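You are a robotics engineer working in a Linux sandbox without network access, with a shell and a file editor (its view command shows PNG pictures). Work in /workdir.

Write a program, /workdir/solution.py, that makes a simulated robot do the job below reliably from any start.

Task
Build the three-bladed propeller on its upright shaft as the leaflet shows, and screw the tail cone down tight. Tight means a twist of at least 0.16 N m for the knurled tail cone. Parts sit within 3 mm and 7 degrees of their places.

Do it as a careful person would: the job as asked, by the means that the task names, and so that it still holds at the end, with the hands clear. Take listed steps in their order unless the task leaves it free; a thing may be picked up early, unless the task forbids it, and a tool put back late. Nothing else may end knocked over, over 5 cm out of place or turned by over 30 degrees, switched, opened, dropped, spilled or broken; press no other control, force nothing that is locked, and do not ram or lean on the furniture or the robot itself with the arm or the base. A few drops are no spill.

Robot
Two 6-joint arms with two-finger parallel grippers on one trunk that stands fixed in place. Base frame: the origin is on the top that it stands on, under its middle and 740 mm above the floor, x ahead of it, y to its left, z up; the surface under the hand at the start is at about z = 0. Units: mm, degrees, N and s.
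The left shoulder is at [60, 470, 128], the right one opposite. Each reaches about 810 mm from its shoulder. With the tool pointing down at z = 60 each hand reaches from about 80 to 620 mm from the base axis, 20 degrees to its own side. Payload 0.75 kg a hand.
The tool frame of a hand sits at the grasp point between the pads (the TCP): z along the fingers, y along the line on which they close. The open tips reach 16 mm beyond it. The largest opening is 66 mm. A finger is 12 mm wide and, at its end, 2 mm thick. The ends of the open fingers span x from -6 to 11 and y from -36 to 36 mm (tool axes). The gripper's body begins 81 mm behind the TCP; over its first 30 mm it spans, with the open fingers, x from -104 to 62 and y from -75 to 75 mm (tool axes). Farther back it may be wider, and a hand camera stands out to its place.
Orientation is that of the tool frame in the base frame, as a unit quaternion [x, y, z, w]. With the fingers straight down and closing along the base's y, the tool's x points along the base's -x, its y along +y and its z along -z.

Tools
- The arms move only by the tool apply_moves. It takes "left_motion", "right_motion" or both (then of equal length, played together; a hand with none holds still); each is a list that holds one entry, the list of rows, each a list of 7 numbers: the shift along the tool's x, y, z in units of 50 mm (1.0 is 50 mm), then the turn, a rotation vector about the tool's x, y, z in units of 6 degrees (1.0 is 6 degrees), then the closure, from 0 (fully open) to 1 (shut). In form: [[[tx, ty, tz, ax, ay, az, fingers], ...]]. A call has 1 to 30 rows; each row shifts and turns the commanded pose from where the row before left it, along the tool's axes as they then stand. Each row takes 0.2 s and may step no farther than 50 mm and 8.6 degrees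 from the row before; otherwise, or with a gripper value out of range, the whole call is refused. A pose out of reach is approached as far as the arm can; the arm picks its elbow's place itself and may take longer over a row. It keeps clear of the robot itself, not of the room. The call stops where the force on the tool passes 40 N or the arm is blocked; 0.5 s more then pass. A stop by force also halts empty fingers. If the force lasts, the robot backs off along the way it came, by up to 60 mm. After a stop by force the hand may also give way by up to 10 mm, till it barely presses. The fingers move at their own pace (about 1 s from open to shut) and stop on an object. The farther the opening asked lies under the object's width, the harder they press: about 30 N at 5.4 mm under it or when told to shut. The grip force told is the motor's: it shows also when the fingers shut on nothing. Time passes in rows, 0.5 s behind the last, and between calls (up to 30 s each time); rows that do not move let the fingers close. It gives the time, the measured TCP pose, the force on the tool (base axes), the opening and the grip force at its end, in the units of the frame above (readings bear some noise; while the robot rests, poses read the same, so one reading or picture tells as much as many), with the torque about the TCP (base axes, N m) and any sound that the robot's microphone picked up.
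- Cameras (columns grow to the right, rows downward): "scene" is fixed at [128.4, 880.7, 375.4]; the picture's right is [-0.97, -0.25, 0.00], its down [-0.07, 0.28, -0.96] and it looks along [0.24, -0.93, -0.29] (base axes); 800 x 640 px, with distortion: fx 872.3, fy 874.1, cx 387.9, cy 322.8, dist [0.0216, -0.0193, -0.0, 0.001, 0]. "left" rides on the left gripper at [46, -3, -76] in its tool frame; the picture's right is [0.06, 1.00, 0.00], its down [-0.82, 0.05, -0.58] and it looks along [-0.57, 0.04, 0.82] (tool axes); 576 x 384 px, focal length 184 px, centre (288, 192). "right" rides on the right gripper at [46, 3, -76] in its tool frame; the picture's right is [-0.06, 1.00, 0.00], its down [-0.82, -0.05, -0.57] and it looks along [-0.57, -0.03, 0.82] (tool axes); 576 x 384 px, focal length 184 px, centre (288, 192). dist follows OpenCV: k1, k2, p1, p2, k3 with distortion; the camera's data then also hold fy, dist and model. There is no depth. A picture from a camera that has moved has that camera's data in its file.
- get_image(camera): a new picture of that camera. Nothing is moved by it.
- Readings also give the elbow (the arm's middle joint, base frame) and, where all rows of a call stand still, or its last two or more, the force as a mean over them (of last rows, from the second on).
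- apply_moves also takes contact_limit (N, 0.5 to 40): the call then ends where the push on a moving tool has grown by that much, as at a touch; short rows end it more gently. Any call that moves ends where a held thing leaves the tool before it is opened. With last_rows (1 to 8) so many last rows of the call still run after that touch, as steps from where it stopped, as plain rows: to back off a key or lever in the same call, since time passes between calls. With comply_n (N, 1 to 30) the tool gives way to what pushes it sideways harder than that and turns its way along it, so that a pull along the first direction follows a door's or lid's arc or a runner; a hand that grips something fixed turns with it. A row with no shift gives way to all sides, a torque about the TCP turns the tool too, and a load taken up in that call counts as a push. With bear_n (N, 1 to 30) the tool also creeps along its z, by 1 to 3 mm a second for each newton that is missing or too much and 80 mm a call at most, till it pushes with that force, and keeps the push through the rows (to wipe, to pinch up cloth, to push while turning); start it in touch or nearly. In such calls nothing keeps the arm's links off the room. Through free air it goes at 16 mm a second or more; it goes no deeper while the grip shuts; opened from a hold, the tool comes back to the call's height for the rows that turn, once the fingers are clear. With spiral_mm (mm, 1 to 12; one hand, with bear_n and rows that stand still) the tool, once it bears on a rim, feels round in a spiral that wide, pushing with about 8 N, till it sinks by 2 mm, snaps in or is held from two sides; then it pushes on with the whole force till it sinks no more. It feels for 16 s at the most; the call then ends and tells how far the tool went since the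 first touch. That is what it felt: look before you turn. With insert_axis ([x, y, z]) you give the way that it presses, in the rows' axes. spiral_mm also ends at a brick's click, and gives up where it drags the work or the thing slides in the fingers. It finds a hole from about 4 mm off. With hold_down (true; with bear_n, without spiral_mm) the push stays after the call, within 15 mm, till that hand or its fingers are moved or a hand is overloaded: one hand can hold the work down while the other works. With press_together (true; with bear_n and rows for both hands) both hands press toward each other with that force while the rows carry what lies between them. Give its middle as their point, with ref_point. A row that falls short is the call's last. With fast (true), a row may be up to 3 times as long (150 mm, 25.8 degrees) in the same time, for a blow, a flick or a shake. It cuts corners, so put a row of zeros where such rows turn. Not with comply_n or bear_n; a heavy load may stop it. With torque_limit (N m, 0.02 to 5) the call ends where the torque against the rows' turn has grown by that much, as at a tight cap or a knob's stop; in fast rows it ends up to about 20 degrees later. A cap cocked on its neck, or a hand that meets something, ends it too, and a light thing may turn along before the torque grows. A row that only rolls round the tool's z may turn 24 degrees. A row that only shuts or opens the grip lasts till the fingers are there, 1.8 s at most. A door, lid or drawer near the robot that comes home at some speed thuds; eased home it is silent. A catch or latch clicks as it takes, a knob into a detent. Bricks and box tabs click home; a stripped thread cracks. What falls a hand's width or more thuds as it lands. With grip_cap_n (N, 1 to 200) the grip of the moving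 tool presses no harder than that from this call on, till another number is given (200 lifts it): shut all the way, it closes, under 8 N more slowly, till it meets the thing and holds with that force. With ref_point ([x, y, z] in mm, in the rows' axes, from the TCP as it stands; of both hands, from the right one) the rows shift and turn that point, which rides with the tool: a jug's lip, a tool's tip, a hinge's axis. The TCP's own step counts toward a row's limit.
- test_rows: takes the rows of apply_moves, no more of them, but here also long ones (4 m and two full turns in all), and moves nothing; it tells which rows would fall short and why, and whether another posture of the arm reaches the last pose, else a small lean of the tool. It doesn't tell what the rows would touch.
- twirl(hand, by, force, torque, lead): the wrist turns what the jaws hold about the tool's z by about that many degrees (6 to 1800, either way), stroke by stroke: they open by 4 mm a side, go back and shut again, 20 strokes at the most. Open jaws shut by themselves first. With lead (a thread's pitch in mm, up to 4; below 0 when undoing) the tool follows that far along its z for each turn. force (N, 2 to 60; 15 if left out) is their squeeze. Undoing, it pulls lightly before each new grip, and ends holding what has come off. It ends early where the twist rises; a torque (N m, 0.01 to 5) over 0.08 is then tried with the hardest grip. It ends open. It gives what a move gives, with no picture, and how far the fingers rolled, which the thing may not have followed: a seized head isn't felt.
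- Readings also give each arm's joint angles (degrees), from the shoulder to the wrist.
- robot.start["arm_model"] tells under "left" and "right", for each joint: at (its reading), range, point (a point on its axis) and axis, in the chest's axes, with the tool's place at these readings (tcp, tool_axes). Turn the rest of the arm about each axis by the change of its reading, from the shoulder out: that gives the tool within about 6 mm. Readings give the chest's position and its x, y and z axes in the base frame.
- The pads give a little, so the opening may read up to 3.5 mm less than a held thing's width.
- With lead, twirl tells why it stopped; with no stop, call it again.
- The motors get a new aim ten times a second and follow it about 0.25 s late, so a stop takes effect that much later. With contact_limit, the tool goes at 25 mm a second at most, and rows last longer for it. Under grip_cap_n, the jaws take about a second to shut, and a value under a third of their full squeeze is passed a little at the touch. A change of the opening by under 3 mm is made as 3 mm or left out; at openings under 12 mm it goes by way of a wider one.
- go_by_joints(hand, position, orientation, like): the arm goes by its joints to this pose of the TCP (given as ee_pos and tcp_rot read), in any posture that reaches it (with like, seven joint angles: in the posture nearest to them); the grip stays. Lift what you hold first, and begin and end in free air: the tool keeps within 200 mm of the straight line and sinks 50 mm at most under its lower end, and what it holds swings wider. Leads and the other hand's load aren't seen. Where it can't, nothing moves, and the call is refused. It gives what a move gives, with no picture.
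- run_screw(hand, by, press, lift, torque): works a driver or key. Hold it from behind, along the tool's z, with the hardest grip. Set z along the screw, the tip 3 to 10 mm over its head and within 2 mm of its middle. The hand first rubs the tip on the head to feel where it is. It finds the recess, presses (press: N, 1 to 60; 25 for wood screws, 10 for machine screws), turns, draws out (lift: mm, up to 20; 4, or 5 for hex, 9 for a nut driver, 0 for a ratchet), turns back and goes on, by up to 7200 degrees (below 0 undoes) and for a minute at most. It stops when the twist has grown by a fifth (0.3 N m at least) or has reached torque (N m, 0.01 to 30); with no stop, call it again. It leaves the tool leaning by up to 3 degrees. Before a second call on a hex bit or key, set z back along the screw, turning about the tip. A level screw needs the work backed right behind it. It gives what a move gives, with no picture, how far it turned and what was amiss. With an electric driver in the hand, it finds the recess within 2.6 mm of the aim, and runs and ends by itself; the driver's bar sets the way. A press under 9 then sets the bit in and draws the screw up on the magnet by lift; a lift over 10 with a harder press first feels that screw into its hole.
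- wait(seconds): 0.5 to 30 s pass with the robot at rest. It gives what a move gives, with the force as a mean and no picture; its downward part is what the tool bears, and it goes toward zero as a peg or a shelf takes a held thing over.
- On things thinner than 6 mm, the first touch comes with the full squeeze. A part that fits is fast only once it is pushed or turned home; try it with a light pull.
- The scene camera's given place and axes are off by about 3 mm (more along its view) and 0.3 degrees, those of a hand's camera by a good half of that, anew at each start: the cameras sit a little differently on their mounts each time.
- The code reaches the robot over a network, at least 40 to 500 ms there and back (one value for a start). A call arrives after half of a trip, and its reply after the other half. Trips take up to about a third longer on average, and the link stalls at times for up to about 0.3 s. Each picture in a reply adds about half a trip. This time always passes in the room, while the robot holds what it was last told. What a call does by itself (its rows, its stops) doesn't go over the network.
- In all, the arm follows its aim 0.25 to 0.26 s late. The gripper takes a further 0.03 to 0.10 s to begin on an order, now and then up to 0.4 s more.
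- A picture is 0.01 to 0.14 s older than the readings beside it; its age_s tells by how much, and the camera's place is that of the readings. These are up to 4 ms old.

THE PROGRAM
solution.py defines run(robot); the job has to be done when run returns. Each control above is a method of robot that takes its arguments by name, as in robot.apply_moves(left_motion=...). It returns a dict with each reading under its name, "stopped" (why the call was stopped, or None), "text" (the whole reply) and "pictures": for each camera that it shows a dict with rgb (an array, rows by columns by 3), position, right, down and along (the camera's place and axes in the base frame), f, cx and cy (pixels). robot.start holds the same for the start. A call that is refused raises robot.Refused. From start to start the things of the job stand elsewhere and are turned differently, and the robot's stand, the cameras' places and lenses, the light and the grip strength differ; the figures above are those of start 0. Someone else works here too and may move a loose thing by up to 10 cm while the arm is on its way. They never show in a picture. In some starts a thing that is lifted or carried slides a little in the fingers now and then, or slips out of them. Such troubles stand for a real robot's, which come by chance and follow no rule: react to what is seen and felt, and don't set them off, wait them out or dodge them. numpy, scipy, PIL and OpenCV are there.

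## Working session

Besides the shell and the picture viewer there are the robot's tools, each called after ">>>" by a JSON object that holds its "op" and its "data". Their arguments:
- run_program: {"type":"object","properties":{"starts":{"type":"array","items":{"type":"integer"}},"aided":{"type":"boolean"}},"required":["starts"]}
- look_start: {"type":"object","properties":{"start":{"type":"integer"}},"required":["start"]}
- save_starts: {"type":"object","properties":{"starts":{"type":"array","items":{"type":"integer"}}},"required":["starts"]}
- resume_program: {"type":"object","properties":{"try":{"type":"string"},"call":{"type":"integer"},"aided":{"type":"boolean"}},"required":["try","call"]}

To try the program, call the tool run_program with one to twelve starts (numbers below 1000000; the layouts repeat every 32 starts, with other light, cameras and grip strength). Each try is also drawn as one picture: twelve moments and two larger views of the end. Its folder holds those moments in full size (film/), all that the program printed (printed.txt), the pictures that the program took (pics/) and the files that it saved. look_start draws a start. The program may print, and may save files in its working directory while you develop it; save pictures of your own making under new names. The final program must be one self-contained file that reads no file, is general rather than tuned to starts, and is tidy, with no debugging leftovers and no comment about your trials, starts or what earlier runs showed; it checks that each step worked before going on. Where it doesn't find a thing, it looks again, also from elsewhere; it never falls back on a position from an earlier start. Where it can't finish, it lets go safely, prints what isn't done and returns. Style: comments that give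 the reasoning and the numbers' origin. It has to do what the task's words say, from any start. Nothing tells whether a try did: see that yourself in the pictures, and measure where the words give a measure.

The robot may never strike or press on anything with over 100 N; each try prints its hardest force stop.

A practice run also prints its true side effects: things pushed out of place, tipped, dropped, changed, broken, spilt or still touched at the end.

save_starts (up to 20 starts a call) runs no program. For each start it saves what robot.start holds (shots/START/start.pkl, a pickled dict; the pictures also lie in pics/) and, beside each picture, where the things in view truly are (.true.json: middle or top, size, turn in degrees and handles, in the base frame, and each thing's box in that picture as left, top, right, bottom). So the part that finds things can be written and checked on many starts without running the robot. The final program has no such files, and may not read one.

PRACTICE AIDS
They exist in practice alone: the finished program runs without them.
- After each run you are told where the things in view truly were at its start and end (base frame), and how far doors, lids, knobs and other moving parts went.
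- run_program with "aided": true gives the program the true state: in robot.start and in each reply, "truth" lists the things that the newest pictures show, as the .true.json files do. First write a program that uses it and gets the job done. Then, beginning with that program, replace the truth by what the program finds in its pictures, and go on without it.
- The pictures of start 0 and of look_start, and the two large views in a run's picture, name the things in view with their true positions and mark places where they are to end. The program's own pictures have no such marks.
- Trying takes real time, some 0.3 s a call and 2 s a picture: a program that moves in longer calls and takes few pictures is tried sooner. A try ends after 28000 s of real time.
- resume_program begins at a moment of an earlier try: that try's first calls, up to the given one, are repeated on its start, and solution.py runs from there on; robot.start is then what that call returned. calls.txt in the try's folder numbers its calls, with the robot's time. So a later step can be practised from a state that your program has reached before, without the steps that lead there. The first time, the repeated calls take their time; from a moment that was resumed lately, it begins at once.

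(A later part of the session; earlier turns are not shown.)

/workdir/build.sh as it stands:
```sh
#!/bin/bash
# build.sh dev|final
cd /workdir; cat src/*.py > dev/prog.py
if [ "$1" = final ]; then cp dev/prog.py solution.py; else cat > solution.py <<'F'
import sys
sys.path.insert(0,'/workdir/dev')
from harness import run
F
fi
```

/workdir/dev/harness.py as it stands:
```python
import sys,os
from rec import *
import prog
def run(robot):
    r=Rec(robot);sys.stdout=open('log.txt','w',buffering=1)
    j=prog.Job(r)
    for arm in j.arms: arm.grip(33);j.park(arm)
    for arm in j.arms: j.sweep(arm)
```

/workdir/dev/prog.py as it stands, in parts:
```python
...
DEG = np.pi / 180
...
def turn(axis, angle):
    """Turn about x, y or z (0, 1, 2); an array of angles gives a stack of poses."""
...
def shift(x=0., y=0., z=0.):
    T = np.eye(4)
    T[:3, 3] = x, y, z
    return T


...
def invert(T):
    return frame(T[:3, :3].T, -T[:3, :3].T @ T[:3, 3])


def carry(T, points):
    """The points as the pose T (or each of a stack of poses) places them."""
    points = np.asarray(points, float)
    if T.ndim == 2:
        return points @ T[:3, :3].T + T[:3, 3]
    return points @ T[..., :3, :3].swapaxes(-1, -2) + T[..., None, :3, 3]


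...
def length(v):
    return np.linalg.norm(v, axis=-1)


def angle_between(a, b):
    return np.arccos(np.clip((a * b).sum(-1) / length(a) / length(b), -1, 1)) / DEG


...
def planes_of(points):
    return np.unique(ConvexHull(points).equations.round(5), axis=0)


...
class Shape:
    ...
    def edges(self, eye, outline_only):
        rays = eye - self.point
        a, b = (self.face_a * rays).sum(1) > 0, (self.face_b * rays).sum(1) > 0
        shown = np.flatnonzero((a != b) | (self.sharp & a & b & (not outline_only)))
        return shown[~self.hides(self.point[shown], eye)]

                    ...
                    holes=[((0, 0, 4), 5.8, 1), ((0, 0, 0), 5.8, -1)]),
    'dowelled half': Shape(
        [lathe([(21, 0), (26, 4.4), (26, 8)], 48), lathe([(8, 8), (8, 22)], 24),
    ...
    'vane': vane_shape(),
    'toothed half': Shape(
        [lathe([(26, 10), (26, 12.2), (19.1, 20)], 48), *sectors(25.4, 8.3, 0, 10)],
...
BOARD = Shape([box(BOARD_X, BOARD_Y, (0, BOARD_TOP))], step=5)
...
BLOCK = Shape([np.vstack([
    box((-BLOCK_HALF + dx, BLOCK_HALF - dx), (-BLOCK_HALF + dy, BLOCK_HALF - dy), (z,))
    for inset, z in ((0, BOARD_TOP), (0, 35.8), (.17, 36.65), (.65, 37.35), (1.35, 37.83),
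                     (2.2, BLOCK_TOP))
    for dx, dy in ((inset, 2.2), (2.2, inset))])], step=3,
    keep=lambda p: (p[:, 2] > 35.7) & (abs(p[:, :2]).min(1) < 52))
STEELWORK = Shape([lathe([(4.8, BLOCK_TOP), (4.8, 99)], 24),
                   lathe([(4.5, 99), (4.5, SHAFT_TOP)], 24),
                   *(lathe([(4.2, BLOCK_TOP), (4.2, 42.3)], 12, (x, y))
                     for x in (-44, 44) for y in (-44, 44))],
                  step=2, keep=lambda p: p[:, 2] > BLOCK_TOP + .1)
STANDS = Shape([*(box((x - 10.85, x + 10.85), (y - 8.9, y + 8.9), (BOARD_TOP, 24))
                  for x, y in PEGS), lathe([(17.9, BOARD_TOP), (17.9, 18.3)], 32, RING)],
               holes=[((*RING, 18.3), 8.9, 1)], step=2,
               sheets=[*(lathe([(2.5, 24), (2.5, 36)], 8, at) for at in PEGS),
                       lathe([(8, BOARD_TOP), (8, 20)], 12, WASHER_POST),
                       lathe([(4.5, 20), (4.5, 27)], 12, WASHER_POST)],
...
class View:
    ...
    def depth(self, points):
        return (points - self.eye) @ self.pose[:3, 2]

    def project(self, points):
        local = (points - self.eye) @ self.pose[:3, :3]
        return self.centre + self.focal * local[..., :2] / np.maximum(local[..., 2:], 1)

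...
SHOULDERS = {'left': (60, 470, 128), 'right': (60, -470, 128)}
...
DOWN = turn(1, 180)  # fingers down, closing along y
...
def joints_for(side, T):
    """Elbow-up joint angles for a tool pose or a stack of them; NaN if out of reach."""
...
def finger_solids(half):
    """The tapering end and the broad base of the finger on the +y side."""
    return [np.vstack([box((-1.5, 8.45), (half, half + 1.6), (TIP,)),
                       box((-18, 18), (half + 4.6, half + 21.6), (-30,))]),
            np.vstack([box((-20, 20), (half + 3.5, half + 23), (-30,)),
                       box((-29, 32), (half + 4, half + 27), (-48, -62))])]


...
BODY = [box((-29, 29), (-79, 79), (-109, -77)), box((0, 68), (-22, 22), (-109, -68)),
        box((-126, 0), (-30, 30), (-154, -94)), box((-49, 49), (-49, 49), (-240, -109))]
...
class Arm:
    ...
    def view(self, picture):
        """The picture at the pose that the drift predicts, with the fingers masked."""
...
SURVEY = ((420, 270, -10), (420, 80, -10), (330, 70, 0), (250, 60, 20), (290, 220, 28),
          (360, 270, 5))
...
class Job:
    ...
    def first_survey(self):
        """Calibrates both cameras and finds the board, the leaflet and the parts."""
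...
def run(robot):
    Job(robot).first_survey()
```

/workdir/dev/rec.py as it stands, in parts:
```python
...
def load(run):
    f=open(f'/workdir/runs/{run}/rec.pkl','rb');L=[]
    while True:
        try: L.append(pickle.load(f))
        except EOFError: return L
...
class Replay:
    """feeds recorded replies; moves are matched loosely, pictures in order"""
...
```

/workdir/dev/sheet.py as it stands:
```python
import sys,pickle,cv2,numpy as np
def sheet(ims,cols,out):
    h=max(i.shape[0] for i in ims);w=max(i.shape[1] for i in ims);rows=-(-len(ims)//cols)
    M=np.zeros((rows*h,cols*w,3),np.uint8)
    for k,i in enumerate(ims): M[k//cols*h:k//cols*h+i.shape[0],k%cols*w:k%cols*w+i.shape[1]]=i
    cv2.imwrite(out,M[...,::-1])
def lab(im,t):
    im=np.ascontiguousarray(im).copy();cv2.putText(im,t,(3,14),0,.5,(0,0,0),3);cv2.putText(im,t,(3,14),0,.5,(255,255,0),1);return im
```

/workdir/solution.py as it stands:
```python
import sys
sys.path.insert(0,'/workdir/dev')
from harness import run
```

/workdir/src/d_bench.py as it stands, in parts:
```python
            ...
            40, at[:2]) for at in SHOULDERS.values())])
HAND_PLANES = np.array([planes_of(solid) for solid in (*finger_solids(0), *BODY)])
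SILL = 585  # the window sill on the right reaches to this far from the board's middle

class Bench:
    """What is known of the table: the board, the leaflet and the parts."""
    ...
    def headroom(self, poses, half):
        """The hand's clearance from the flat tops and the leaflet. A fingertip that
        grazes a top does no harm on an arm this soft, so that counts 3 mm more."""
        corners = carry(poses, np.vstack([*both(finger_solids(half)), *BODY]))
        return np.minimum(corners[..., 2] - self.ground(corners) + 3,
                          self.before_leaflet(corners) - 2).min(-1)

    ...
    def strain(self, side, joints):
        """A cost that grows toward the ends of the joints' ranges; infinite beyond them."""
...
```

View /workdir/start0/pics/000_scene.png

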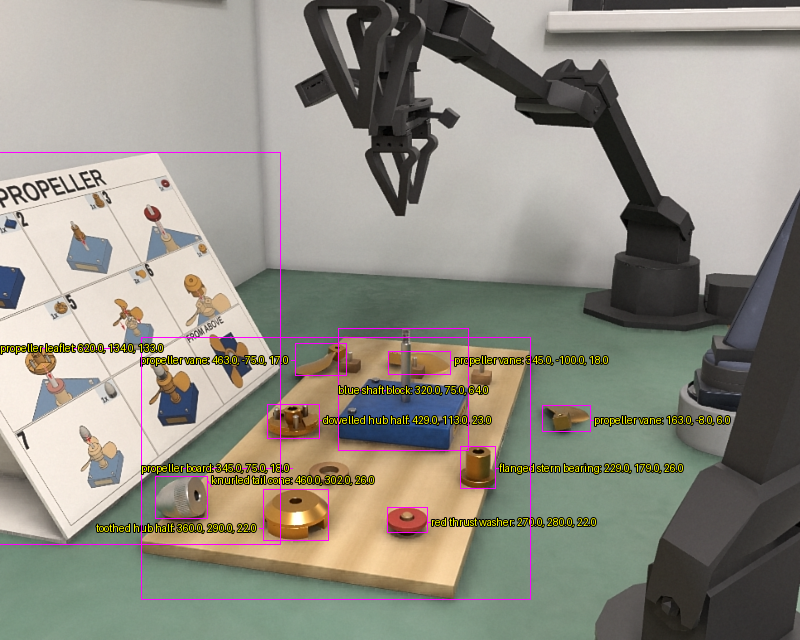

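```bash
cd /workdir && python3 - <<'E'
import re
s=open('src/d_bench.py').read()
s=s.replace("""HAND_PLANES = np.array([planes_of(solid) for solid in (*finger_solids(0), *BODY)])""","""HAND_PLANES = np.array([np.resize(planes_of(solid), (10, 4))
                        for solid in (*finger_solids(0), *BODY)])""")
open('src/d_bench.py','w').write(s)
E
./build.sh dev; cd dev; python3 - <<'E'
from prog import *
print([len(planes_of(s)) for s in (*finger_solids(0), *BODY)])
b=Bench()
np.set_printoptions(precision=1,suppress=True)
for side in SHOULDERS:
    for x,y,p in SURVEY+((444,402,0),):
        T=shift(x,y*np.sign(SHOULDERS[side][1]),200)@DOWN@turn(1,p)
        q=joints_for(side,T);print(side,x,y,p,q,b.strain(side,q),b.headroom(T,33).round())
E
```

```text
[6, 11, 6, 6, 6, 6]
left 420 270 -10 [-31.6   4.5  90.4   5.4  76.6 -32.4] 0.005872817023617978 79.0
left 420 80 -10 [-50.2  32.6  48.2   7.7  92.7 -49.4] 0.012011616187187095 79.0
left 330 70 0 [-56.   25.7  59.1   0.   95.2 -56. ] 6.960289123943643e-33 134.0
left 250 60 20 [-57.8  26.   60.9 -17.3 103.4 -60.3] 0.06114672713827923 149.0
left 290 220 28 [-37.7  10.1  86.9 -17.3 105.1 -38.9] 0.06102409836241014 111.0
left 360 270 5 [-32.2   3.2  91.6  -2.7  89.4 -32.1] 0.0014474914159001914 95.0
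left 444 402 0 [-10.    6.   87.9   0.   86.1 -10. ] 3.069207977361501e-34 32.0
right 420 270 -10 [31.6  4.5 90.4 -5.4 76.6 32.4] 0.005872817023617978 79.0
right 420 80 -10 [50.2 32.6 48.2 -7.7 92.7 49.4] 0.012011616187187095 79.0
right 330 70 0 [56.  25.7 59.1 -0.  95.2 56. ] 6.960289123943643e-33 134.0
right 250 60 20 [ 57.8  26.   60.9  17.3 103.4  60.3] 0.06114672713827923 161.0
right 290 220 28 [ 37.7  10.1  86.9  17.3 105.1  38.9] 0.06102409836241014 111.0
right 360 270 5 [32.2  3.2 91.6  2.7 89.4 32.1] inf 95.0
right 444 402 0 [10.   6.  87.9 -0.  86.1 10. ] inf 32.0
```

```bash
cd /workdir && sed -i 's/np.resize(planes_of(solid), (10, 4))/np.resize(planes_of(solid), (12, 4))/; s/^SILL = 585/SILL = 592/' src/d_bench.py && ./build.sh dev
```

```text
(no output)
```

>>> {"op": "run_program", "data": {"starts": [0,1,2,3,4,5,6,7,8,9,10,11]}}

```text
start 0: the program ran to its end; ended at 42 s after 30 calls; force stops 0; side effects: none; picture: runs/009_start0/film.png
truly, at the start (base frame, mm): flanged stern bearing middle [229.0, 179.0, 26.0], turned 163.0 degrees; red thrust washer middle [270.0, 280.0, 22.0], turned -90.0 degrees; dowelled hub half middle [429.0, 113.0, 23.0], turned 1.0 degrees; propeller vane middle [163.0, -8.0, 6.0], turned -92.0 degrees; propeller vane middle [345.0, -100.0, 18.0], turned -172.0 degrees; propeller vane middle [463.0, -75.0, 17.0], turned 67.0 degrees; toothed hub half middle [360.0, 290.0, 22.0], turned -90.0 degrees; knurled tail cone middle [460.0, 302.0, 26.0], turned 39.0 degrees; blue shaft block middle [320.0, 75.0, 64.0], turned -90.0 degrees; propeller board middle [345.0, 75.0, 18.0], turned -90.0 degrees; propeller leaflet middle [620.0, 134.0, 133.0], turned -92.0 degrees; yellow duster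 middle [329.0, 556.0, 13.0], its own corners [[216.0, 480.0, 1.0], [433.0, 486.0, 1.0], [429.0, 641.0, 1.0], [228.0, 640.0, 1.0]], 40% lying open
truly, at the end (base frame, mm): flanged stern bearing middle [229.0, 179.0, 26.0], turned 163.0 degrees; red thrust washer middle [270.0, 280.0, 22.0], turned -90.0 degrees; dowelled hub half middle [429.0, 113.0, 23.0], turned 1.0 degrees; propeller vane middle [163.0, -8.0, 6.0], turned -92.0 degrees; propeller vane middle [345.0, -100.0, 18.0], turned -172.0 degrees; propeller vane middle [463.0, -75.0, 17.0], turned 67.0 degrees; toothed hub half middle [360.0, 290.0, 22.0], turned -90.0 degrees; knurled tail cone middle [460.0, 302.0, 26.0], turned 39.0 degrees; yellow duster middle [329.0, 556.0, 13.0], its own corners [[216.0, 480.0, 1.0], [433.0, 486.0, 1.0], [429.0, 641.0, 1.0], [228.0, 640.0, 1.0]], 40% lying open; propeller leaflet middle [620.0, 134.0, 133.0], turned -92.0 degrees; blue shaft block middle [320.0, 75.0, 64.0], turned -90.0 degrees; propeller board middle [345.0, 75.0, 18.0], turned -90.0 degrees

start 1: the program ran to its end; ended at 50 s after 30 calls; force stops 0; side effects: none; picture: runs/009_start1/film.png
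truly, at the start (base frame, mm): flanged stern bearing middle [183.0, 269.0, 14.0], turned 92.0 degrees; red thrust washer middle [270.0, 230.0, 22.0], turned -90.0 degrees; dowelled hub half middle [396.0, 205.0, 23.0], turned 49.0 degrees; propeller vane middle [206.0, -154.0, 10.0], turned 76.0 degrees; propeller vane middle [343.0, -147.0, 30.0], turned -90.0 degrees; propeller vane middle [448.0, -151.0, 18.0], turned -90.0 degrees; toothed hub half middle [433.0, 110.0, 22.0], turned -109.0 degrees; knurled tail cone middle [458.0, -52.0, 26.0], turned 83.0 degrees; blue shaft block middle [320.0, 25.0, 64.0], turned -90.0 degrees; propeller board middle [345.0, 25.0, 18.0], turned -90.0 degrees; yellow duster middle [328.0, 506.0, 13.0], its own corners [[216.0, 430.0, 1.0], [433.0, 436.0, 1.0], [429.0, 591.0, 1.0], [228.0, 590.0, 1.0]], 40% lying open; propeller leaflet middle [612.0, -19.0, 133.0], turned -90.0 degrees
truly, at the end (base frame, mm): flanged stern bearing middle [183.0, 269.0, 14.0], turned 92.0 degrees; red thrust washer middle [270.0, 230.0, 22.0], turned -90.0 degrees; dowelled hub half middle [396.0, 205.0, 23.0], turned 49.0 degrees; propeller vane middle [206.0, -154.0, 10.0], turned 76.0 degrees; propeller vane middle [343.0, -147.0, 30.0], turned -90.0 degrees; propeller vane middle [448.0, -151.0, 18.0], turned -90.0 degrees; toothed hub half middle [433.0, 110.0, 22.0], turned -109.0 degrees; knurled tail cone middle [458.0, -52.0, 26.0], turned 83.0 degrees; yellow duster middle [328.0, 506.0, 13.0], its own corners [[216.0, 430.0, 1.0], [433.0, 436.0, 1.0], [429.0, 591.0, 1.0], [228.0, 590.0, 1.0]], 40% lying open; red tape gun middle [344.0, 779.0, 29.0], turned 10.0 degrees; propeller leaflet middle [612.0, -19.0, 133.0],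 turned -90.0 degrees; blue shaft block middle [320.0, 25.0, 64.0], turned -90.0 degrees

start 2: the program ran to its end; ended at 44 s after 30 calls; force stops 0; side effects: none; picture: runs/009_start2/film.png
truly, at the start (base frame, mm): flanged stern bearing middle [162.0, 211.0, 19.0], turned 43.0 degrees; red thrust washer middle [220.0, 130.0, 22.0], turned -90.0 degrees; dowelled hub half middle [315.0, 126.0, 23.0], turned 71.0 degrees; propeller vane middle [161.0, -304.0, 11.0], turned -71.0 degrees; propeller vane middle [212.0, 64.0, 18.0], turned 176.0 degrees; propeller vane middle [407.0, -185.0, 17.0], turned -6.0 degrees; toothed hub half middle [405.0, 39.0, 22.0], turned -65.0 degrees; knurled tail cone middle [448.0, -154.0, 14.0], turned -25.0 degrees; blue shaft block middle [270.0, -75.0, 64.0], turned -90.0 degrees; propeller board middle [295.0, -75.0, 18.0], turned -90.0 degrees; yellow duster middle [278.0, 406.0, 13.0], its own corners [[166.0, 330.0, 1.0], [383.0, 336.0, 1.0], [379.0, 491.0, 1.0], [178.0, 490.0, 1.0]], 40% lying open; propeller leaflet middle [573.0, -55.0, 133.0], turned -92.0 degrees
truly, at the end (base frame, mm): flanged stern bearing middle [162.0, 211.0, 19.0], turned 43.0 degrees; red thrust washer middle [220.0, 130.0, 22.0], turned -90.0 degrees; dowelled hub half middle [315.0, 126.0, 23.0], turned 71.0 degrees; propeller vane middle [161.0, -304.0, 11.0], turned -71.0 degrees; propeller vane middle [212.0, 64.0, 18.0], turned 176.0 degrees; propeller vane middle [407.0, -185.0, 17.0], turned -6.0 degrees; toothed hub half middle [405.0, 39.0, 22.0], turned -65.0 degrees; knurled tail cone middle [448.0, -154.0, 14.0], turned -25.0 degrees; yellow duster middle [278.0, 406.0, 13.0], its own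 corners [[166.0, 330.0, 1.0], [383.0, 336.0, 1.0], [379.0, 491.0, 1.0], [178.0, 490.0, 1.0]], 40% lying open; red tape gun middle [294.0, 679.0, 29.0], turned 10.0 degrees; propeller leaflet middle [573.0, -55.0, 133.0], turned -92.0 degrees; blue shaft block middle [270.0, -75.0, 64.0], turned -90.0 degrees; propeller board middle [295.0, -75.0, 18.0], turned -90.0 degrees

start 3: the program ran to its end; ended at 45 s after 30 calls; force stops 0; side effects: none; picture: runs/009_start3/film.png
truly, at the start (base frame, mm): flanged stern bearing middle [326.0, -78.0, 26.0], turned -89.0 degrees; red thrust washer middle [270.0, 230.0, 22.0], turned -90.0 degrees; dowelled hub half middle [360.0, 155.0, 29.0], turned -90.0 degrees; propeller vane middle [207.0, -173.0, 13.0], turned 167.0 degrees; propeller vane middle [308.0, -195.0, 18.0], turned 115.0 degrees; propeller vane middle [473.0, -35.0, 13.0], turned 29.0 degrees; toothed hub half middle [432.0, 214.0, 22.0], turned 178.0 degrees; knurled tail cone middle [434.0, 87.0, 26.0], turned -134.0 degrees; blue shaft block middle [320.0, 25.0, 64.0], turned -90.0 degrees; propeller board middle [345.0, 25.0, 18.0], turned -90.0 degrees; propeller leaflet middle [629.0, 37.0, 133.0], turned -91.0 degrees; yellow duster middle [328.0, 506.0, 13.0], its own corners [[216.0, 430.0, 1.0], [433.0, 436.0, 1.0], [429.0, 591.0, 1.0], [228.0, 590.0, 1.0]], 40% lying open
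truly, at the end (base frame, mm): flanged stern bearing middle [326.0, -78.0, 26.0], turned -89.0 degrees; red thrust washer middle [270.0, 230.0, 22.0], turned -90.0 degrees; dowelled hub half middle [360.0, 155.0, 29.0], turned -90.0 degrees; propeller vane middle [207.0, -173.0, 13.0], turned 167.0 degrees; propeller vane middle [308.0, -195.0, 18.0], turned 115.0 degrees; propeller vane middle [473.0, -35.0, 13.0], turned 29.0 degrees; toothed hub half middle [432.0, 214.0, 22.0], turned 178.0 degrees; knurled tail cone middle [434.0, 87.0, 26.0], turned -134.0 degrees; yellow duster middle [328.0, 506.0, 13.0], its own corners [[216.0, 430.0, 1.0], [433.0, 436.0, 1.0], [429.0, 591.0, 1.0], [228.0, 590.0, 1.0]], 40% lying open; propeller leaflet middle [629.0, 37.0, 133.0], turned -91.0 degrees; blue shaft block middle [320.0, 25.0, 64.0], turned -90.0 degrees; propeller board middle [345.0, 25.0, 18.0], turned -90.0 degrees

start 4: the program ran to its end; ended at 42 s after 30 calls; force stops 0; side effects: none; picture: runs/009_start4/film.png
truly, at the start (base frame, mm): flanged stern bearing middle [258.0, 209.0, 20.0], turned -8.0 degrees; red thrust washer middle [220.0, 130.0, 22.0], turned -90.0 degrees; dowelled hub half middle [435.0, -79.0, 18.0], turned -107.0 degrees; propeller vane middle [131.0, -184.0, 6.0], turned -25.0 degrees; propeller vane middle [151.0, 111.0, 13.0], turned 173.0 degrees; propeller vane middle [373.0, -247.0, 30.0], turned -90.0 degrees; toothed hub half middle [392.0, 91.0, 22.0], turned 12.0 degrees; knurled tail cone middle [369.0, -161.0, 26.0], turned 125.0 degrees; blue shaft block middle [270.0, -75.0, 64.0], turned -90.0 degrees; propeller board middle [295.0, -75.0, 18.0], turned -90.0 degrees;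 yellow duster middle [278.0, 406.0, 13.0], its own corners [[166.0, 330.0, 1.0], [383.0, 336.0, 1.0], [379.0, 491.0, 1.0], [178.0, 490.0, 1.0]], 40% lying open; propeller leaflet middle [578.0, -105.0, 133.0], turned -90.0 degrees
truly, at the end (base frame, mm): flanged stern bearing middle [258.0, 209.0, 20.0], turned -8.0 degrees; red thrust washer middle [220.0, 130.0, 22.0], turned -90.0 degrees; dowelled hub half middle [435.0, -79.0, 18.0], turned -107.0 degrees; propeller vane middle [131.0, -184.0, 6.0], turned -25.0 degrees; propeller vane middle [151.0, 111.0, 13.0], turned 173.0 degrees; propeller vane middle [373.0, -247.0, 30.0], turned -90.0 degrees; toothed hub half middle [392.0, 91.0, 22.0], turned 12.0 degrees; knurled tail cone middle [369.0, -161.0, 26.0], turned 125.0 degrees; yellow duster middle [278.0, 406.0, 13.0], its own corners [[166.0, 330.0, 1.0], [383.0, 336.0, 1.0], [379.0, 491.0, 1.0], [178.0, 490.0, 1.0]], 40% lying open; propeller leaflet middle [578.0, -105.0, 133.0], turned -90.0 degrees; red tape gun middle [294.0, 679.0, 29.0], turned 10.0 degrees; blue shaft block middle [270.0, -75.0, 64.0], turned -90.0 degrees; propeller board middle [295.0, -75.0, 18.0], turned -90.0 degrees

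start 5: the program ran to its end; ended at 54 s after 30 calls; force stops 0; side effects: none; picture: runs/009_start5/film.png
truly, at the start (base frame, mm): flanged stern bearing middle [363.0, 224.0, 26.0], turned 176.0 degrees; red thrust washer middle [270.0, 180.0, 22.0], turned -90.0 degrees; dowelled hub half middle [360.0, 105.0, 29.0], turned -90.0 degrees; propeller vane middle [241.0, -275.0, 15.0], turned -2.0 degrees; propeller vane middle [219.0, 58.0, 17.0], turned -86.0 degrees; propeller vane middle [394.0, -222.0, 18.0], turned 81.0 degrees; toothed hub half middle [462.0, -15.0, 22.0], turned -19.0 degrees; knurled tail cone middle [491.0, -93.0, 14.0], turned -86.0 degrees; blue shaft block middle [320.0, -25.0, 64.0], turned -90.0 degrees; propeller board middle [345.0, -25.0, 18.0], turned -90.0 degrees; yellow duster middle [328.0, 456.0, 13.0], its own corners [[216.0, 380.0, 1.0], [433.0, 386.0, 1.0], [429.0, 541.0, 1.0], [228.0, 540.0, 1.0]], 40% lying open; propeller leaflet middle [630.0, -32.0, 133.0], turned -90.0 degrees
truly, at the end (base frame, mm): flanged stern bearing middle [363.0, 224.0, 26.0], turned 176.0 degrees; red thrust washer middle [270.0, 180.0, 22.0], turned -90.0 degrees; dowelled hub half middle [360.0, 105.0, 29.0], turned -90.0 degrees; propeller vane middle [241.0, -275.0, 15.0], turned -2.0 degrees; propeller vane middle [219.0, 58.0, 17.0], turned -86.0 degrees; propeller vane middle [394.0, -222.0, 18.0], turned 81.0 degrees; toothed hub half middle [462.0, -15.0, 22.0], turned -19.0 degrees; knurled tail cone middle [491.0, -93.0, 14.0], turned -86.0 degrees; yellow duster middle [328.0, 456.0, 13.0], its own corners [[216.0, 380.0, 1.0], [433.0, 386.0, 1.0], [429.0, 541.0, 1.0], [228.0, 540.0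, 1.0]], 40% lying open; red tape gun middle [344.0, 729.0, 29.0], turned 10.0 degrees; propeller leaflet middle [630.0, -32.0, 133.0], turned -90.0 degrees; blue shaft block middle [320.0, -25.0, 64.0], turned -90.0 degrees; propeller board middle [345.0, -25.0, 18.0], turned -90.0 degrees

start 6: the program ran to its end; ended at 48 s after 30 calls; force stops 0; side effects: none; picture: runs/009_start6/film.png
truly, at the start (base frame, mm): flanged stern bearing middle [297.0, 342.0, 26.0], turned 5.0 degrees; red thrust washer middle [270.0, 280.0, 22.0], turned -90.0 degrees; dowelled hub half middle [464.0, 301.0, 23.0], turned -101.0 degrees; propeller vane middle [195.0, -86.0, 9.0], turned 64.0 degrees; propeller vane middle [336.0, -152.0, 18.0], turned -106.0 degrees; propeller vane middle [452.0, -118.0, 18.0], turned 72.0 degrees; toothed hub half middle [484.0, 30.0, 18.0], turned -2.0 degrees; knurled tail cone middle [418.0, 156.0, 26.0], turned -79.0 degrees; blue shaft block middle [320.0, 75.0, 64.0], turned -90.0 degrees; propeller board middle [345.0, 75.0, 18.0], turned -90.0 degrees; yellow duster middle [328.0, 556.0, 13.0], its own corners [[216.0, 480.0, 1.0], [433.0, 486.0, 1.0], [429.0, 641.0, 1.0], [228.0, 640.0, 1.0]], 40% lying open; propeller leaflet middle [628.0, 94.0, 133.0], turned -91.0 degrees
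truly, at the end (base frame, mm): flanged stern bearing middle [297.0, 342.0, 26.0], turned 5.0 degrees; red thrust washer middle [270.0, 280.0, 22.0], turned -90.0 degrees; dowelled hub half middle [464.0, 301.0, 23.0], turned -101.0 degrees; propeller vane middle [195.0, -86.0, 9.0], turned 64.0 degrees; propeller vane middle [336.0, -152.0, 18.0], turned -106.0 degrees; propeller vane middle [452.0, -118.0, 18.0], turned 72.0 degrees; toothed hub half middle [484.0, 30.0, 18.0], turned -2.0 degrees; knurled tail cone middle [418.0, 156.0, 26.0], turned -79.0 degrees; yellow duster middle [328.0, 556.0, 13.0], its own corners [[216.0, 480.0, 1.0], [433.0, 486.0, 1.0], [429.0, 641.0, 1.0], [228.0, 640.0, 1.0]], 40% lying open; propeller leaflet middle [628.0, 94.0, 133.0], turned -91.0 degrees; blue shaft block middle [320.0, 75.0, 64.0], turned -90.0 degrees; propeller board middle [345.0, 75.0, 18.0], turned -90.0 degrees

start 7: the program ran to its end; ended at 49 s after 30 calls; force stops 0; side effects: none; picture: runs/009_start7/film.png
truly, at the start (base frame, mm): flanged stern bearing middle [349.0, 305.0, 26.0], turned -47.0 degrees; red thrust washer middle [270.0, 280.0, 22.0], turned -90.0 degrees; dowelled hub half middle [420.0, 119.0, 23.0], turned -2.0 degrees; propeller vane middle [204.0, -167.0, 13.0], turned -140.0 degrees; propeller vane middle [345.0, -118.0, 18.0], turned 75.0 degrees; propeller vane middle [347.0, -29.0, 18.0], turned -176.0 degrees; toothed hub half middle [485.0, 46.0, 18.0], turned -72.0 degrees; knurled tail cone middle [427.0, 256.0, 26.0], turned -65.0 degrees; blue shaft block middle [320.0, 75.0, 64.0], turned -90.0 degrees; propeller board middle [345.0, 75.0, 18.0], turned -90.0 degrees; propeller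 leaflet middle [630.0, 63.0, 133.0], turned -90.0 degrees; yellow duster middle [328.0, 556.0, 13.0], its own corners [[216.0, 480.0, 1.0], [433.0, 486.0, 1.0], [429.0, 641.0, 1.0], [228.0, 640.0, 1.0]], 40% lying open
truly, at the end (base frame, mm): flanged stern bearing middle [349.0, 305.0, 26.0], turned -47.0 degrees; red thrust washer middle [270.0, 280.0, 22.0], turned -90.0 degrees; dowelled hub half middle [420.0, 119.0, 23.0], turned -2.0 degrees; propeller vane middle [204.0, -167.0, 13.0], turned -140.0 degrees; propeller vane middle [345.0, -118.0, 18.0], turned 75.0 degrees; propeller vane middle [347.0, -29.0, 18.0], turned -176.0 degrees; toothed hub half middle [485.0, 46.0, 18.0], turned -72.0 degrees; knurled tail cone middle [427.0, 256.0, 26.0], turned -65.0 degrees; yellow duster middle [328.0, 556.0, 13.0], its own corners [[216.0, 480.0, 1.0], [433.0, 486.0, 1.0], [429.0, 641.0, 1.0], [228.0, 640.0, 1.0]], 40% lying open; blue shaft block middle [320.0, 75.0, 64.0], turned -90.0 degrees; propeller board middle [345.0, 75.0, 18.0], turned -90.0 degrees; propeller leaflet middle [630.0, 63.0, 133.0], turned -90.0 degrees

start 8: the program ran to its end; ended at 41 s after 30 calls; force stops 0; side effects: none; picture: runs/009_start8/film.png
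truly, at the start (base frame, mm): flanged stern bearing middle [234.0, 284.0, 14.0], turned -1.0 degrees; red thrust washer middle [270.0, 180.0, 22.0], turned -90.0 degrees; dowelled hub half middle [366.0, 110.0, 29.0], turned -41.0 degrees; propeller vane middle [197.0, 52.0, 10.0], turned 62.0 degrees; propeller vane middle [343.0, -197.0, 30.0], turned -90.0 degrees; propeller vane middle [465.0, 152.0, 15.0], turned 20.0 degrees; toothed hub half middle [360.0, 190.0, 22.0], turned -90.0 degrees; knurled tail cone middle [492.0, 31.0, 14.0], turned 112.0 degrees; blue shaft block middle [320.0, -25.0, 64.0], turned -90.0 degrees; propeller board middle [345.0, -25.0, 18.0], turned -90.0 degrees; yellow duster middle [329.0, 456.0, 13.0], its own corners [[216.0, 380.0, 1.0], [433.0, 386.0, 1.0], [429.0, 541.0, 1.0], [228.0, 540.0, 1.0]], 40% lying open; propeller leaflet middle [625.0, -25.0, 133.0], turned -90.0 degrees
truly, at the end (base frame, mm): flanged stern bearing middle [234.0, 284.0, 14.0], turned -1.0 degrees; red thrust washer middle [270.0, 180.0, 22.0], turned -90.0 degrees; dowelled hub half middle [366.0, 110.0, 29.0], turned -41.0 degrees; propeller vane middle [197.0, 52.0, 10.0], turned 62.0 degrees; propeller vane middle [343.0, -197.0, 30.0], turned -90.0 degrees; propeller vane middle [465.0, 152.0, 15.0], turned 20.0 degrees; toothed hub half middle [360.0, 190.0, 22.0], turned -90.0 degrees; knurled tail cone middle [492.0, 31.0, 14.0], turned 112.0 degrees; yellow duster middle [329.0, 456.0, 13.0], its own corners [[216.0, 380.0, 1.0], [433.0, 386.0, 1.0], [429.0, 541.0, 1.0], [228.0, 540.0, 1.0]], 40% lying open; red tape gun middle [344.0, 729.0, 29.0], turned 10.0 degrees; propeller leaflet middle [625.0, -25.0, 133.0], turned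 -90.0 degrees; blue shaft block middle [320.0, -25.0, 64.0], turned -90.0 degrees; propeller board middle [345.0, -25.0, 18.0], turned -90.0 degrees

start 9: the program ran to its end; ended at 45 s after 30 calls; force stops 0; side effects: none; picture: runs/009_start9/film.png
truly, at the start (base frame, mm): flanged stern bearing middle [254.0, 163.0, 26.0], turned 177.0 degrees; red thrust washer middle [270.0, 280.0, 22.0], turned -90.0 degrees; dowelled hub half middle [467.0, 262.0, 23.0], turned 161.0 degrees; propeller vane middle [181.0, -62.0, 6.0], turned 1.0 degrees; propeller vane middle [343.0, -97.0, 30.0], turned -90.0 degrees; propeller vane middle [425.0, 84.0, 18.0], turned 106.0 degrees; toothed hub half middle [360.0, 290.0, 22.0], turned -90.0 degrees; knurled tail cone middle [512.0, 185.0, 14.0], turned -9.0 degrees; blue shaft block middle [320.0, 75.0, 64.0], turned -90.0 degrees; propeller board middle [345.0, 75.0, 18.0], turned -90.0 degrees; yellow duster middle [328.0, 556.0, 13.0], its own corners [[216.0, 480.0, 1.0], [433.0, 486.0, 1.0], [429.0, 641.0, 1.0], [228.0, 640.0, 1.0]], 40% lying open; propeller leaflet middle [625.0, 75.0, 133.0], turned -90.0 degrees
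truly, at the end (base frame, mm): flanged stern bearing middle [254.0, 163.0, 26.0], turned 177.0 degrees; red thrust washer middle [270.0, 280.0, 22.0], turned -90.0 degrees; dowelled hub half middle [467.0, 262.0, 23.0], turned 161.0 degrees; propeller vane middle [181.0, -62.0, 6.0], turned 1.0 degrees; propeller vane middle [425.0, 84.0, 18.0], turned 106.0 degrees; toothed hub half middle [360.0, 290.0, 22.0], turned -90.0 degrees; knurled tail cone middle [512.0, 185.0, 14.0], turned -9.0 degrees; yellow duster middle [328.0, 556.0, 13.0], its own corners [[216.0, 480.0, 1.0], [433.0, 486.0, 1.0], [429.0, 641.0, 1.0], [228.0, 640.0, 1.0]], 40% lying open; propeller leaflet middle [625.0, 75.0, 133.0], turned -90.0 degrees; blue shaft block middle [320.0, 75.0, 64.0], turned -90.0 degrees; propeller board middle [345.0, 75.0, 18.0], turned -90.0 degrees

start 10: the program ran to its end; ended at 38 s after 30 calls; force stops 0; side effects: none; picture: runs/009_start10/film.png
truly, at the start (base frame, mm): flanged stern bearing middle [311.0, 337.0, 26.0], turned -41.0 degrees; red thrust washer middle [270.0, 280.0, 22.0], turned -90.0 degrees; dowelled hub half middle [481.0, 146.0, 19.0], turned 104.0 degrees; propeller vane middle [207.0, -92.0, 12.0], turned 60.0 degrees; propeller vane middle [321.0, -97.0, 21.0], turned 19.0 degrees; propeller vane middle [464.0, 37.0, 17.0], turned 52.0 degrees; toothed hub half middle [438.0, 305.0, 22.0], turned -45.0 degrees; knurled tail cone middle [346.0, 272.0, 26.0], turned 159.0 degrees; yellow duster middle [329.0, 556.0, 13.0], its own corners [[216.0, 480.0, 1.0], [433.0, 486.0, 1.0], [429.0, 641.0, 1.0], [228.0, 640.0, 1.0]], 40% lying open; blue shaft block middle [320.0, 75.0, 64.0], turned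 -90.0 degrees; propeller leaflet middle [626.0, 93.0, 133.0], turned -89.0 degrees
truly, at the end (base frame, mm): flanged stern bearing middle [311.0, 337.0, 26.0], turned -41.0 degrees; red thrust washer middle [270.0, 280.0, 22.0], turned -90.0 degrees; dowelled hub half middle [481.0, 146.0, 19.0], turned 104.0 degrees; propeller vane middle [207.0, -92.0, 12.0], turned 60.0 degrees; propeller vane middle [321.0, -97.0, 21.0], turned 19.0 degrees; propeller vane middle [464.0, 37.0, 17.0], turned 52.0 degrees; toothed hub half middle [438.0, 305.0, 22.0], turned -45.0 degrees; knurled tail cone middle [346.0, 272.0, 26.0], turned 159.0 degrees; yellow duster middle [329.0, 556.0, 13.0], its own corners [[216.0, 480.0, 1.0], [433.0, 486.0, 1.0], [429.0, 641.0, 1.0], [228.0, 640.0, 1.0]], 40% lying open; propeller leaflet middle [626.0, 93.0, 133.0], turned -89.0 degrees; blue shaft block middle [320.0, 75.0, 64.0], turned -90.0 degrees; propeller board middle [345.0, 75.0, 18.0], turned -90.0 degrees

start 11: the program ran to its end; ended at 42 s after 30 calls; force stops 0; side effects: none; picture: runs/009_start11/film.png
truly, at the start (base frame, mm): flanged stern bearing middle [197.0, 42.0, 26.0], turned -96.0 degrees; red thrust washer middle [220.0, 130.0, 22.0], turned -90.0 degrees; dowelled hub half middle [308.0, 81.0, 27.0], turned -90.0 degrees; propeller vane middle [243.0, -260.0, 18.0], turned -6.0 degrees; propeller vane middle [395.0, 179.0, 18.0], turned 53.0 degrees; propeller vane middle [397.0, -244.0, 18.0], turned -108.0 degrees; toothed hub half middle [370.0, -59.0, 22.0], turned 90.0 degrees; knurled tail cone middle [379.0, 56.0, 26.0], turned -163.0 degrees; blue shaft block middle [270.0, -75.0, 64.0], turned -90.0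 degrees; propeller board middle [295.0, -75.0, 18.0], turned -90.0 degrees; propeller leaflet middle [561.0, 0.0, 133.0], turned -88.0 degrees; yellow duster middle [279.0, 406.0, 13.0], its own corners [[166.0, 330.0, 1.0], [383.0, 336.0, 1.0], [379.0, 491.0, 1.0], [178.0, 490.0, 1.0]], 40% lying open
truly, at the end (base frame, mm): flanged stern bearing middle [197.0, 42.0, 26.0], turned -96.0 degrees; red thrust washer middle [220.0, 130.0, 22.0], turned -90.0 degrees; dowelled hub half middle [308.0, 81.0, 27.0], turned -90.0 degrees; propeller vane middle [243.0, -260.0, 18.0], turned -6.0 degrees; propeller vane middle [395.0, 179.0, 18.0], turned 53.0 degrees; propeller vane middle [397.0, -244.0, 18.0], turned -108.0 degrees; toothed hub half middle [370.0, -59.0, 22.0], turned 90.0 degrees; knurled tail cone middle [379.0, 56.0, 26.0], turned -163.0 degrees; yellow duster middle [279.0, 406.0, 13.0], its own corners [[166.0, 330.0, 1.0], [383.0, 336.0, 1.0], [379.0, 491.0, 1.0], [178.0, 490.0, 1.0]], 40% lying open; red tape gun middle [294.0, 679.0, 29.0], turned 10.0 degrees; blue shaft block middle [270.0, -75.0, 64.0], turned -90.0 degrees; propeller board middle [295.0, -75.0, 18.0], turned -90.0 degrees; propeller leaflet middle [561.0, 0.0, 133.0], turned -88.0 degrees
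```

```bash
cd /workdir && ls runs/009_start0 && cat > dev/dbg.py <<'E'
import json,glob,os,cv2,numpy as np
from sheet import sheet,lab
import prog
from prog import *
np.set_printoptions(precision=2,suppress=True,linewidth=170)
NAMES={'flanged stern bearing':'bearing','red thrust washer':'washer','dowelled hub half':'dowelled half','propeller vane':'vane','toothed hub half':'toothed half','knurled tail cone':'cone'}
def truth(start):
    T={}
    for f in glob.glob(f'/workdir/shots/{start%32}/pics/*.true.json'):
        for t in json.load(open(f))['things']: T[(t['name'],tuple(t['centre']))]=t
    return list(T.values())
def draw(view,items,z=2,crop=None):
    im=cv2.resize(np.uint8(np.clip(view.raw*1.0,0,255)),None,fx=z,fy=z,interpolation=cv2.INTER_CUBIC)
    for shape,pose,col in items:
        idx=shape.edges(carry(invert(pose),view.eye),False)
        P=carry(pose,shape.point[idx]);P=P[view.depth(P)>10]
        for u,v in np.int32(((view.project(P)+.5)*z)): 
            if 0<=u<im.shape[1] and 0<=v<im.shape[0]: im[v,u]=col
    if crop is not None:
        c,h=crop;u,v=(view.project(c)+.5)*z
        im=cv2.getRectSubPix(im,(int(2*h*z),)*2,(float(u),float(v)))
    return im
def scene(bench):
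    return [(s,bench.board,(255,0,255)) for s in (BOARD,BLOCK,STEELWORK,STANDS)]+[(p.shape,p.pose,(0,255,255)) for p in bench.parts]
def desc(T):
    R=T[:3,:3]
    return f"{T[:3,3].round(1)} tilt {angle_between(R[:,2],np.array([0,0,1.])):.1f} xhead {np.arctan2(R[1,0],R[0,0])/DEG:.1f} zhead {np.arctan2(R[1,2],R[0,2])/DEG:.0f}"
E
cat > dev/t_survey.py <<'E'
import sys,time,pickle
from dbg import *
from rec import *
def one(run):
    start=int(run.split('start')[1]);t=time.time()
    j=Job(Replay(run));keep={}
    Job.travel=lambda *a,**k:None
    orig=j.take_stock
    def ts(views): keep['v']=views;keep['t']=time.time()-t;orig(views)
    j.take_stock=ts
    for a in j.arms: a.grip=lambda h:None
    j.first_survey()
    T=truth(start);b=[x for x in T if 'block' in x['name']]
    out=f"{run} t={keep['t']:.0f}/{time.time()-t:.0f} board {j.bench.board[:2,3]} true {b[0]['centre'][:2] if b else ''} leaf {j.bench.leaflet} n={[len(a.drift.joints) for a in j.arms]}\n"
    off=j.bench.board[:3,3]-np.r_[b[0]['centre'][:2],0]
    for x in T:
        if x['name'] in NAMES:
            k=NAMES[x['name']];c=np.array(x['centre'])+off
            G=sorted([g for g in j.guesses if length(g.middle-c)<25],key=lambda g:-g.score)
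            P=[p for p in j.bench.parts if p.kind==k and length(p.middle-c)<25]
            ok=P and length(P[0].middle-c)<2.5
            if not ok or '-v' in sys.argv or (len([g for g in G if g.kind!=k]) and P[0].score-[g for g in G if g.kind!=k][0].score<.12): out+=f"   {'ok ' if ok else 'BAD'} {k:14s} {x['centre']} tilt {x['tilt']} "+(f"{(P[0].middle-c).round(1)} " if P else 'MISSING ')+' '.join(f"{g.kind[:4]}:{g.score:.2f}" for g in G[:4])+'\n'
    fake=[g for g in j.guesses if all(length(g.middle-np.array(x['centre'])-off)>25 for x in T if x['name'] in NAMES)]
    out+=f"   min score {min(p.score for p in j.bench.parts):.2f} fakes "+' '.join(f"{g.kind[:4]}:{g.score:.2f}" for g in sorted(fake,key=lambda g:-g.score)[:3])
    sheet([draw(v,scene(j.bench),1) for v in keep['v']],3,f'/workdir/pics/sv{start}.png')
    for a in j.arms: a.robot=None;del a.grip
    pickle.dump((j.bench,j.arms,keep['v']),open(f'/tmp/sv{start}.pkl','wb'))
    return out
if __name__=='__main__':
    from multiprocessing import Pool
    cv2.setNumThreads(1)
    runs=[a for a in sys.argv[1:] if a[0]!='-']
    with Pool(2) as p:
        for o in p.imap(one,runs): print(o,flush=True)
E
cd dev && export OMP_NUM_THREADS=1 OPENBLAS_NUM_THREADS=1 && python3 t_survey.py -v 009_start0 009_start1
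```

```text
calls.txt
film
film.png
log.txt
pics
printed.txt
rec.pkl
solution.py
009_start0 t=1/14 board [318.  76.] true [320.0, 75.0] leaf [  0.04 518.17] n=[6, 6]
   ok  bearing        [229.0, 179.0, 26.0] tilt 0 [0.2 0.1 0.6] bear:1.06 vane:0.01 dowe:0.00 toot:-0.10
   ok  washer         [270.0, 280.0, 22.0] tilt 0 [-0.1  0.1  0. ] wash:1.12
   ok  dowelled half  [429.0, 113.0, 23.0] tilt 0 [ 0.3  0.1 -0.7] dowe:1.02 toot:0.79 vane:0.52 bear:0.34
   ok  vane           [163.0, -8.0, 6.0] tilt 19 [ 0.6 -0.5 -0.1] vane:1.10 dowe:0.50 toot:0.40 bear:0.34
   ok  vane           [345.0, -100.0, 18.0] tilt 19 [-0.3 -1.1 -1. ] vane:1.05 vane:1.05 dowe:0.57 dowe:0.56
   ok  vane           [463.0, -75.0, 17.0] tilt 16 [-0.1  0.4 -0. ] vane:1.12 vane:1.12 bear:0.61 bear:0.61
   ok  toothed half   [360.0, 290.0, 22.0] tilt 0 [-0.1  0.1  0.3] toot:1.21 dowe:1.10 vane:0.68 bear:0.33
   ok  cone           [460.0, 302.0, 26.0] tilt 107 [ 0.4 -0.  -0.4] cone:0.73
   min score 0.73 fakes bear:0.39 cone:0.38 cone:0.23
009_start1 t=1/12 board [318.  26.] true [320.0, 25.0] leaf [  0.01 515.51] n=[6, 6]
   BAD bearing        [183.0, 269.0, 14.0] tilt 103 [ 2.8 -0.8  1.4] bear:0.78 dowe:0.18 toot:0.16
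   ok  washer         [270.0, 230.0, 22.0] tilt 0 [-0.1  0.   0.1] wash:1.17
   ok  dowelled half  [396.0, 205.0, 23.0] tilt 0 [0.1 0.3 0.5] dowe:1.06 toot:0.93 vane:0.55 bear:0.44
   ok  vane           [206.0, -154.0, 10.0] tilt 49 [0.  0.  0.7] vane:1.08 dowe:0.57 toot:0.45 bear:0.37
   ok  vane           [343.0, -147.0, 30.0] tilt 3 [ 0.3  0.2 -0.7] vane:1.08 dowe:0.65 toot:0.58 bear:0.34
   ok  vane           [448.0, -151.0, 18.0] tilt 19 [ 0.2 -0.2  0. ] vane:1.05 vane:1.05 dowe:0.55 dowe:0.55
   ok  toothed half   [433.0, 110.0, 22.0] tilt 0 [0.1 0.  0.6] toot:1.13 dowe:0.99 vane:0.45 bear:0.29
   ok  cone           [458.0, -52.0, 26.0] tilt 107 [ 1.3  0.4 -0.9] cone:0.79 cone:0.79
   min score 0.78 fakes cone:0.23 vane:0.10 cone:0.07
```

```bash
cd /workdir/dev && export OMP_NUM_THREADS=1 OPENBLAS_NUM_THREADS=1 && python3 t_survey.py 009_start{2,3,4,5,6,7,8,9,10,11}
```

```text
009_start2 t=1/15 board [280. -74.] true [270.0, -75.0] leaf [  0.05 492.19] n=[6, 6]
   min score 0.83 fakes vane:0.38 dowe:0.37 dowe:0.32
009_start3 t=1/14 board [325.2  33.2] true [320.0, 25.0] leaf [  0.02 539.23] n=[6, 6]
   ok  dowelled half  [360.0, 155.0, 29.0] tilt 0 [ 0.   0.1 -0.4] dowe:0.93 toot:0.83 vane:0.50 bear:0.42
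   ok  toothed half   [432.0, 214.0, 22.0] tilt 0 [-0.1  0.2 -0. ] toot:1.12 dowe:1.01 vane:0.69 bear:0.37
   min score 0.72 fakes cone:0.44 vane:0.32 dowe:0.30
009_start4 t=1/12 board [276. -76.] true [270.0, -75.0] leaf [ -0.01 488.38] n=[6, 6]
   BAD dowelled half  [435.0, -79.0, 18.0] tilt 21 [-2.7 -0.4 -6.5] dowe:0.79 toot:0.71 vane:0.58 bear:0.55
   min score 0.71 fakes dowe:0.43 toot:0.39 bear:0.35
009_start5 t=1/11 board [325.6 -19.2] true [320.0, -25.0] leaf [  0.  541.6] n=[6, 6]
   ok  dowelled half  [360.0, 105.0, 29.0] tilt 0 [ 0.3 -0.1 -0.4] dowe:0.96 toot:0.84 vane:0.47 bear:0.44
   ok  toothed half   [462.0, -15.0, 22.0] tilt 0 [-0.5 -0.8  1.4] toot:1.11 dowe:1.05 vane:0.54 bear:0.39
   BAD cone           [491.0, -93.0, 14.0] tilt 110 [ 2.5 -4.1 -5.7] cone:0.68
   min score 0.68 fakes cone:0.65 dowe:0.43 vane:0.40
009_start6 t=1/11 board [332.67  76.67] true [320.0, 75.0] leaf [  0.03 543.54] n=[6, 6]
   ok  toothed half   [484.0, 30.0, 18.0] tilt 20 [-0.3 -0.3 -0.4] toot:1.02 vane:0.92 dowe:0.89 bear:0.50
   min score 0.81 fakes cone:0.56 vane:0.50 cone:-0.00
009_start7 t=1/11 board [322.4  75.2] true [320.0, 75.0] leaf [ -0.01 540.19] n=[6, 6]
   BAD cone           [427.0, 256.0, 26.0] tilt 107 [-1.2 -3.7  0.6] cone:0.78
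   min score 0.78 fakes cone:0.59 cone:0.07 cone:0.05
009_start8 t=1/16 board [324. -28.] true [320.0, -25.0] leaf [  0. 534.] n=[6, 6]
   ok  toothed half   [360.0, 190.0, 22.0] tilt 0 [ 0.1 -0.  -0.2] toot:1.10 dowe:1.00 vane:0.73 bear:0.38
   min score 0.83 fakes dowe:0.44 toot:0.42 vane:0.38
009_start9 t=1/15 board [310.67  69.33] true [320.0, 75.0] leaf [  0.   520.67] n=[6, 6]
   BAD cone           [512.0, 185.0, 14.0] tilt 110 [ 3.1 -0.   2.2] cone:0.95
   min score 0.95 fakes cone:0.58 bear:0.30 cone:0.18
009_start10 t=1/15 board [324.    93.14] true [320.0, 75.0] leaf [ -0.03 538.62] n=[6, 6]
   BAD dowelled half  [481.0, 146.0, 19.0] tilt 24 [-2.6 -0.2 -6.7] toot:0.62 dowe:0.58 vane:0.50 bear:0.39
   ok  toothed half   [438.0, 305.0, 22.0] tilt 0 [-0. -0.  0.] toot:1.14 dowe:1.05 vane:0.65 bear:0.42
   BAD cone           [346.0, 272.0, 26.0] tilt 107 [ 0.9  3.7 -3.2] cone:0.58
   min score 0.58 fakes cone:0.00 cone:-0.06 cone:-0.12
009_start11 t=1/14 board [271. -76.] true [270.0, -75.0] leaf [ -0.04 467.34] n=[6, 6]
   ok  dowelled half  [308.0, 81.0, 27.0] tilt 12 [-0.2  0.6 -0.5] dowe:0.98 toot:0.88 vane:0.56 bear:0.42
   ok  toothed half   [370.0, -59.0, 22.0] tilt 0 [-0.   0.1  0.3] toot:1.09 dowe:0.99 vane:0.62 bear:0.37
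   BAD cone           [379.0, 56.0, 26.0] tilt 107 [ 4.9  0.4 -4.5] cone:0.58
   min score 0.58 fakes vane:0.44 dowe:0.40 toot:0.38
```

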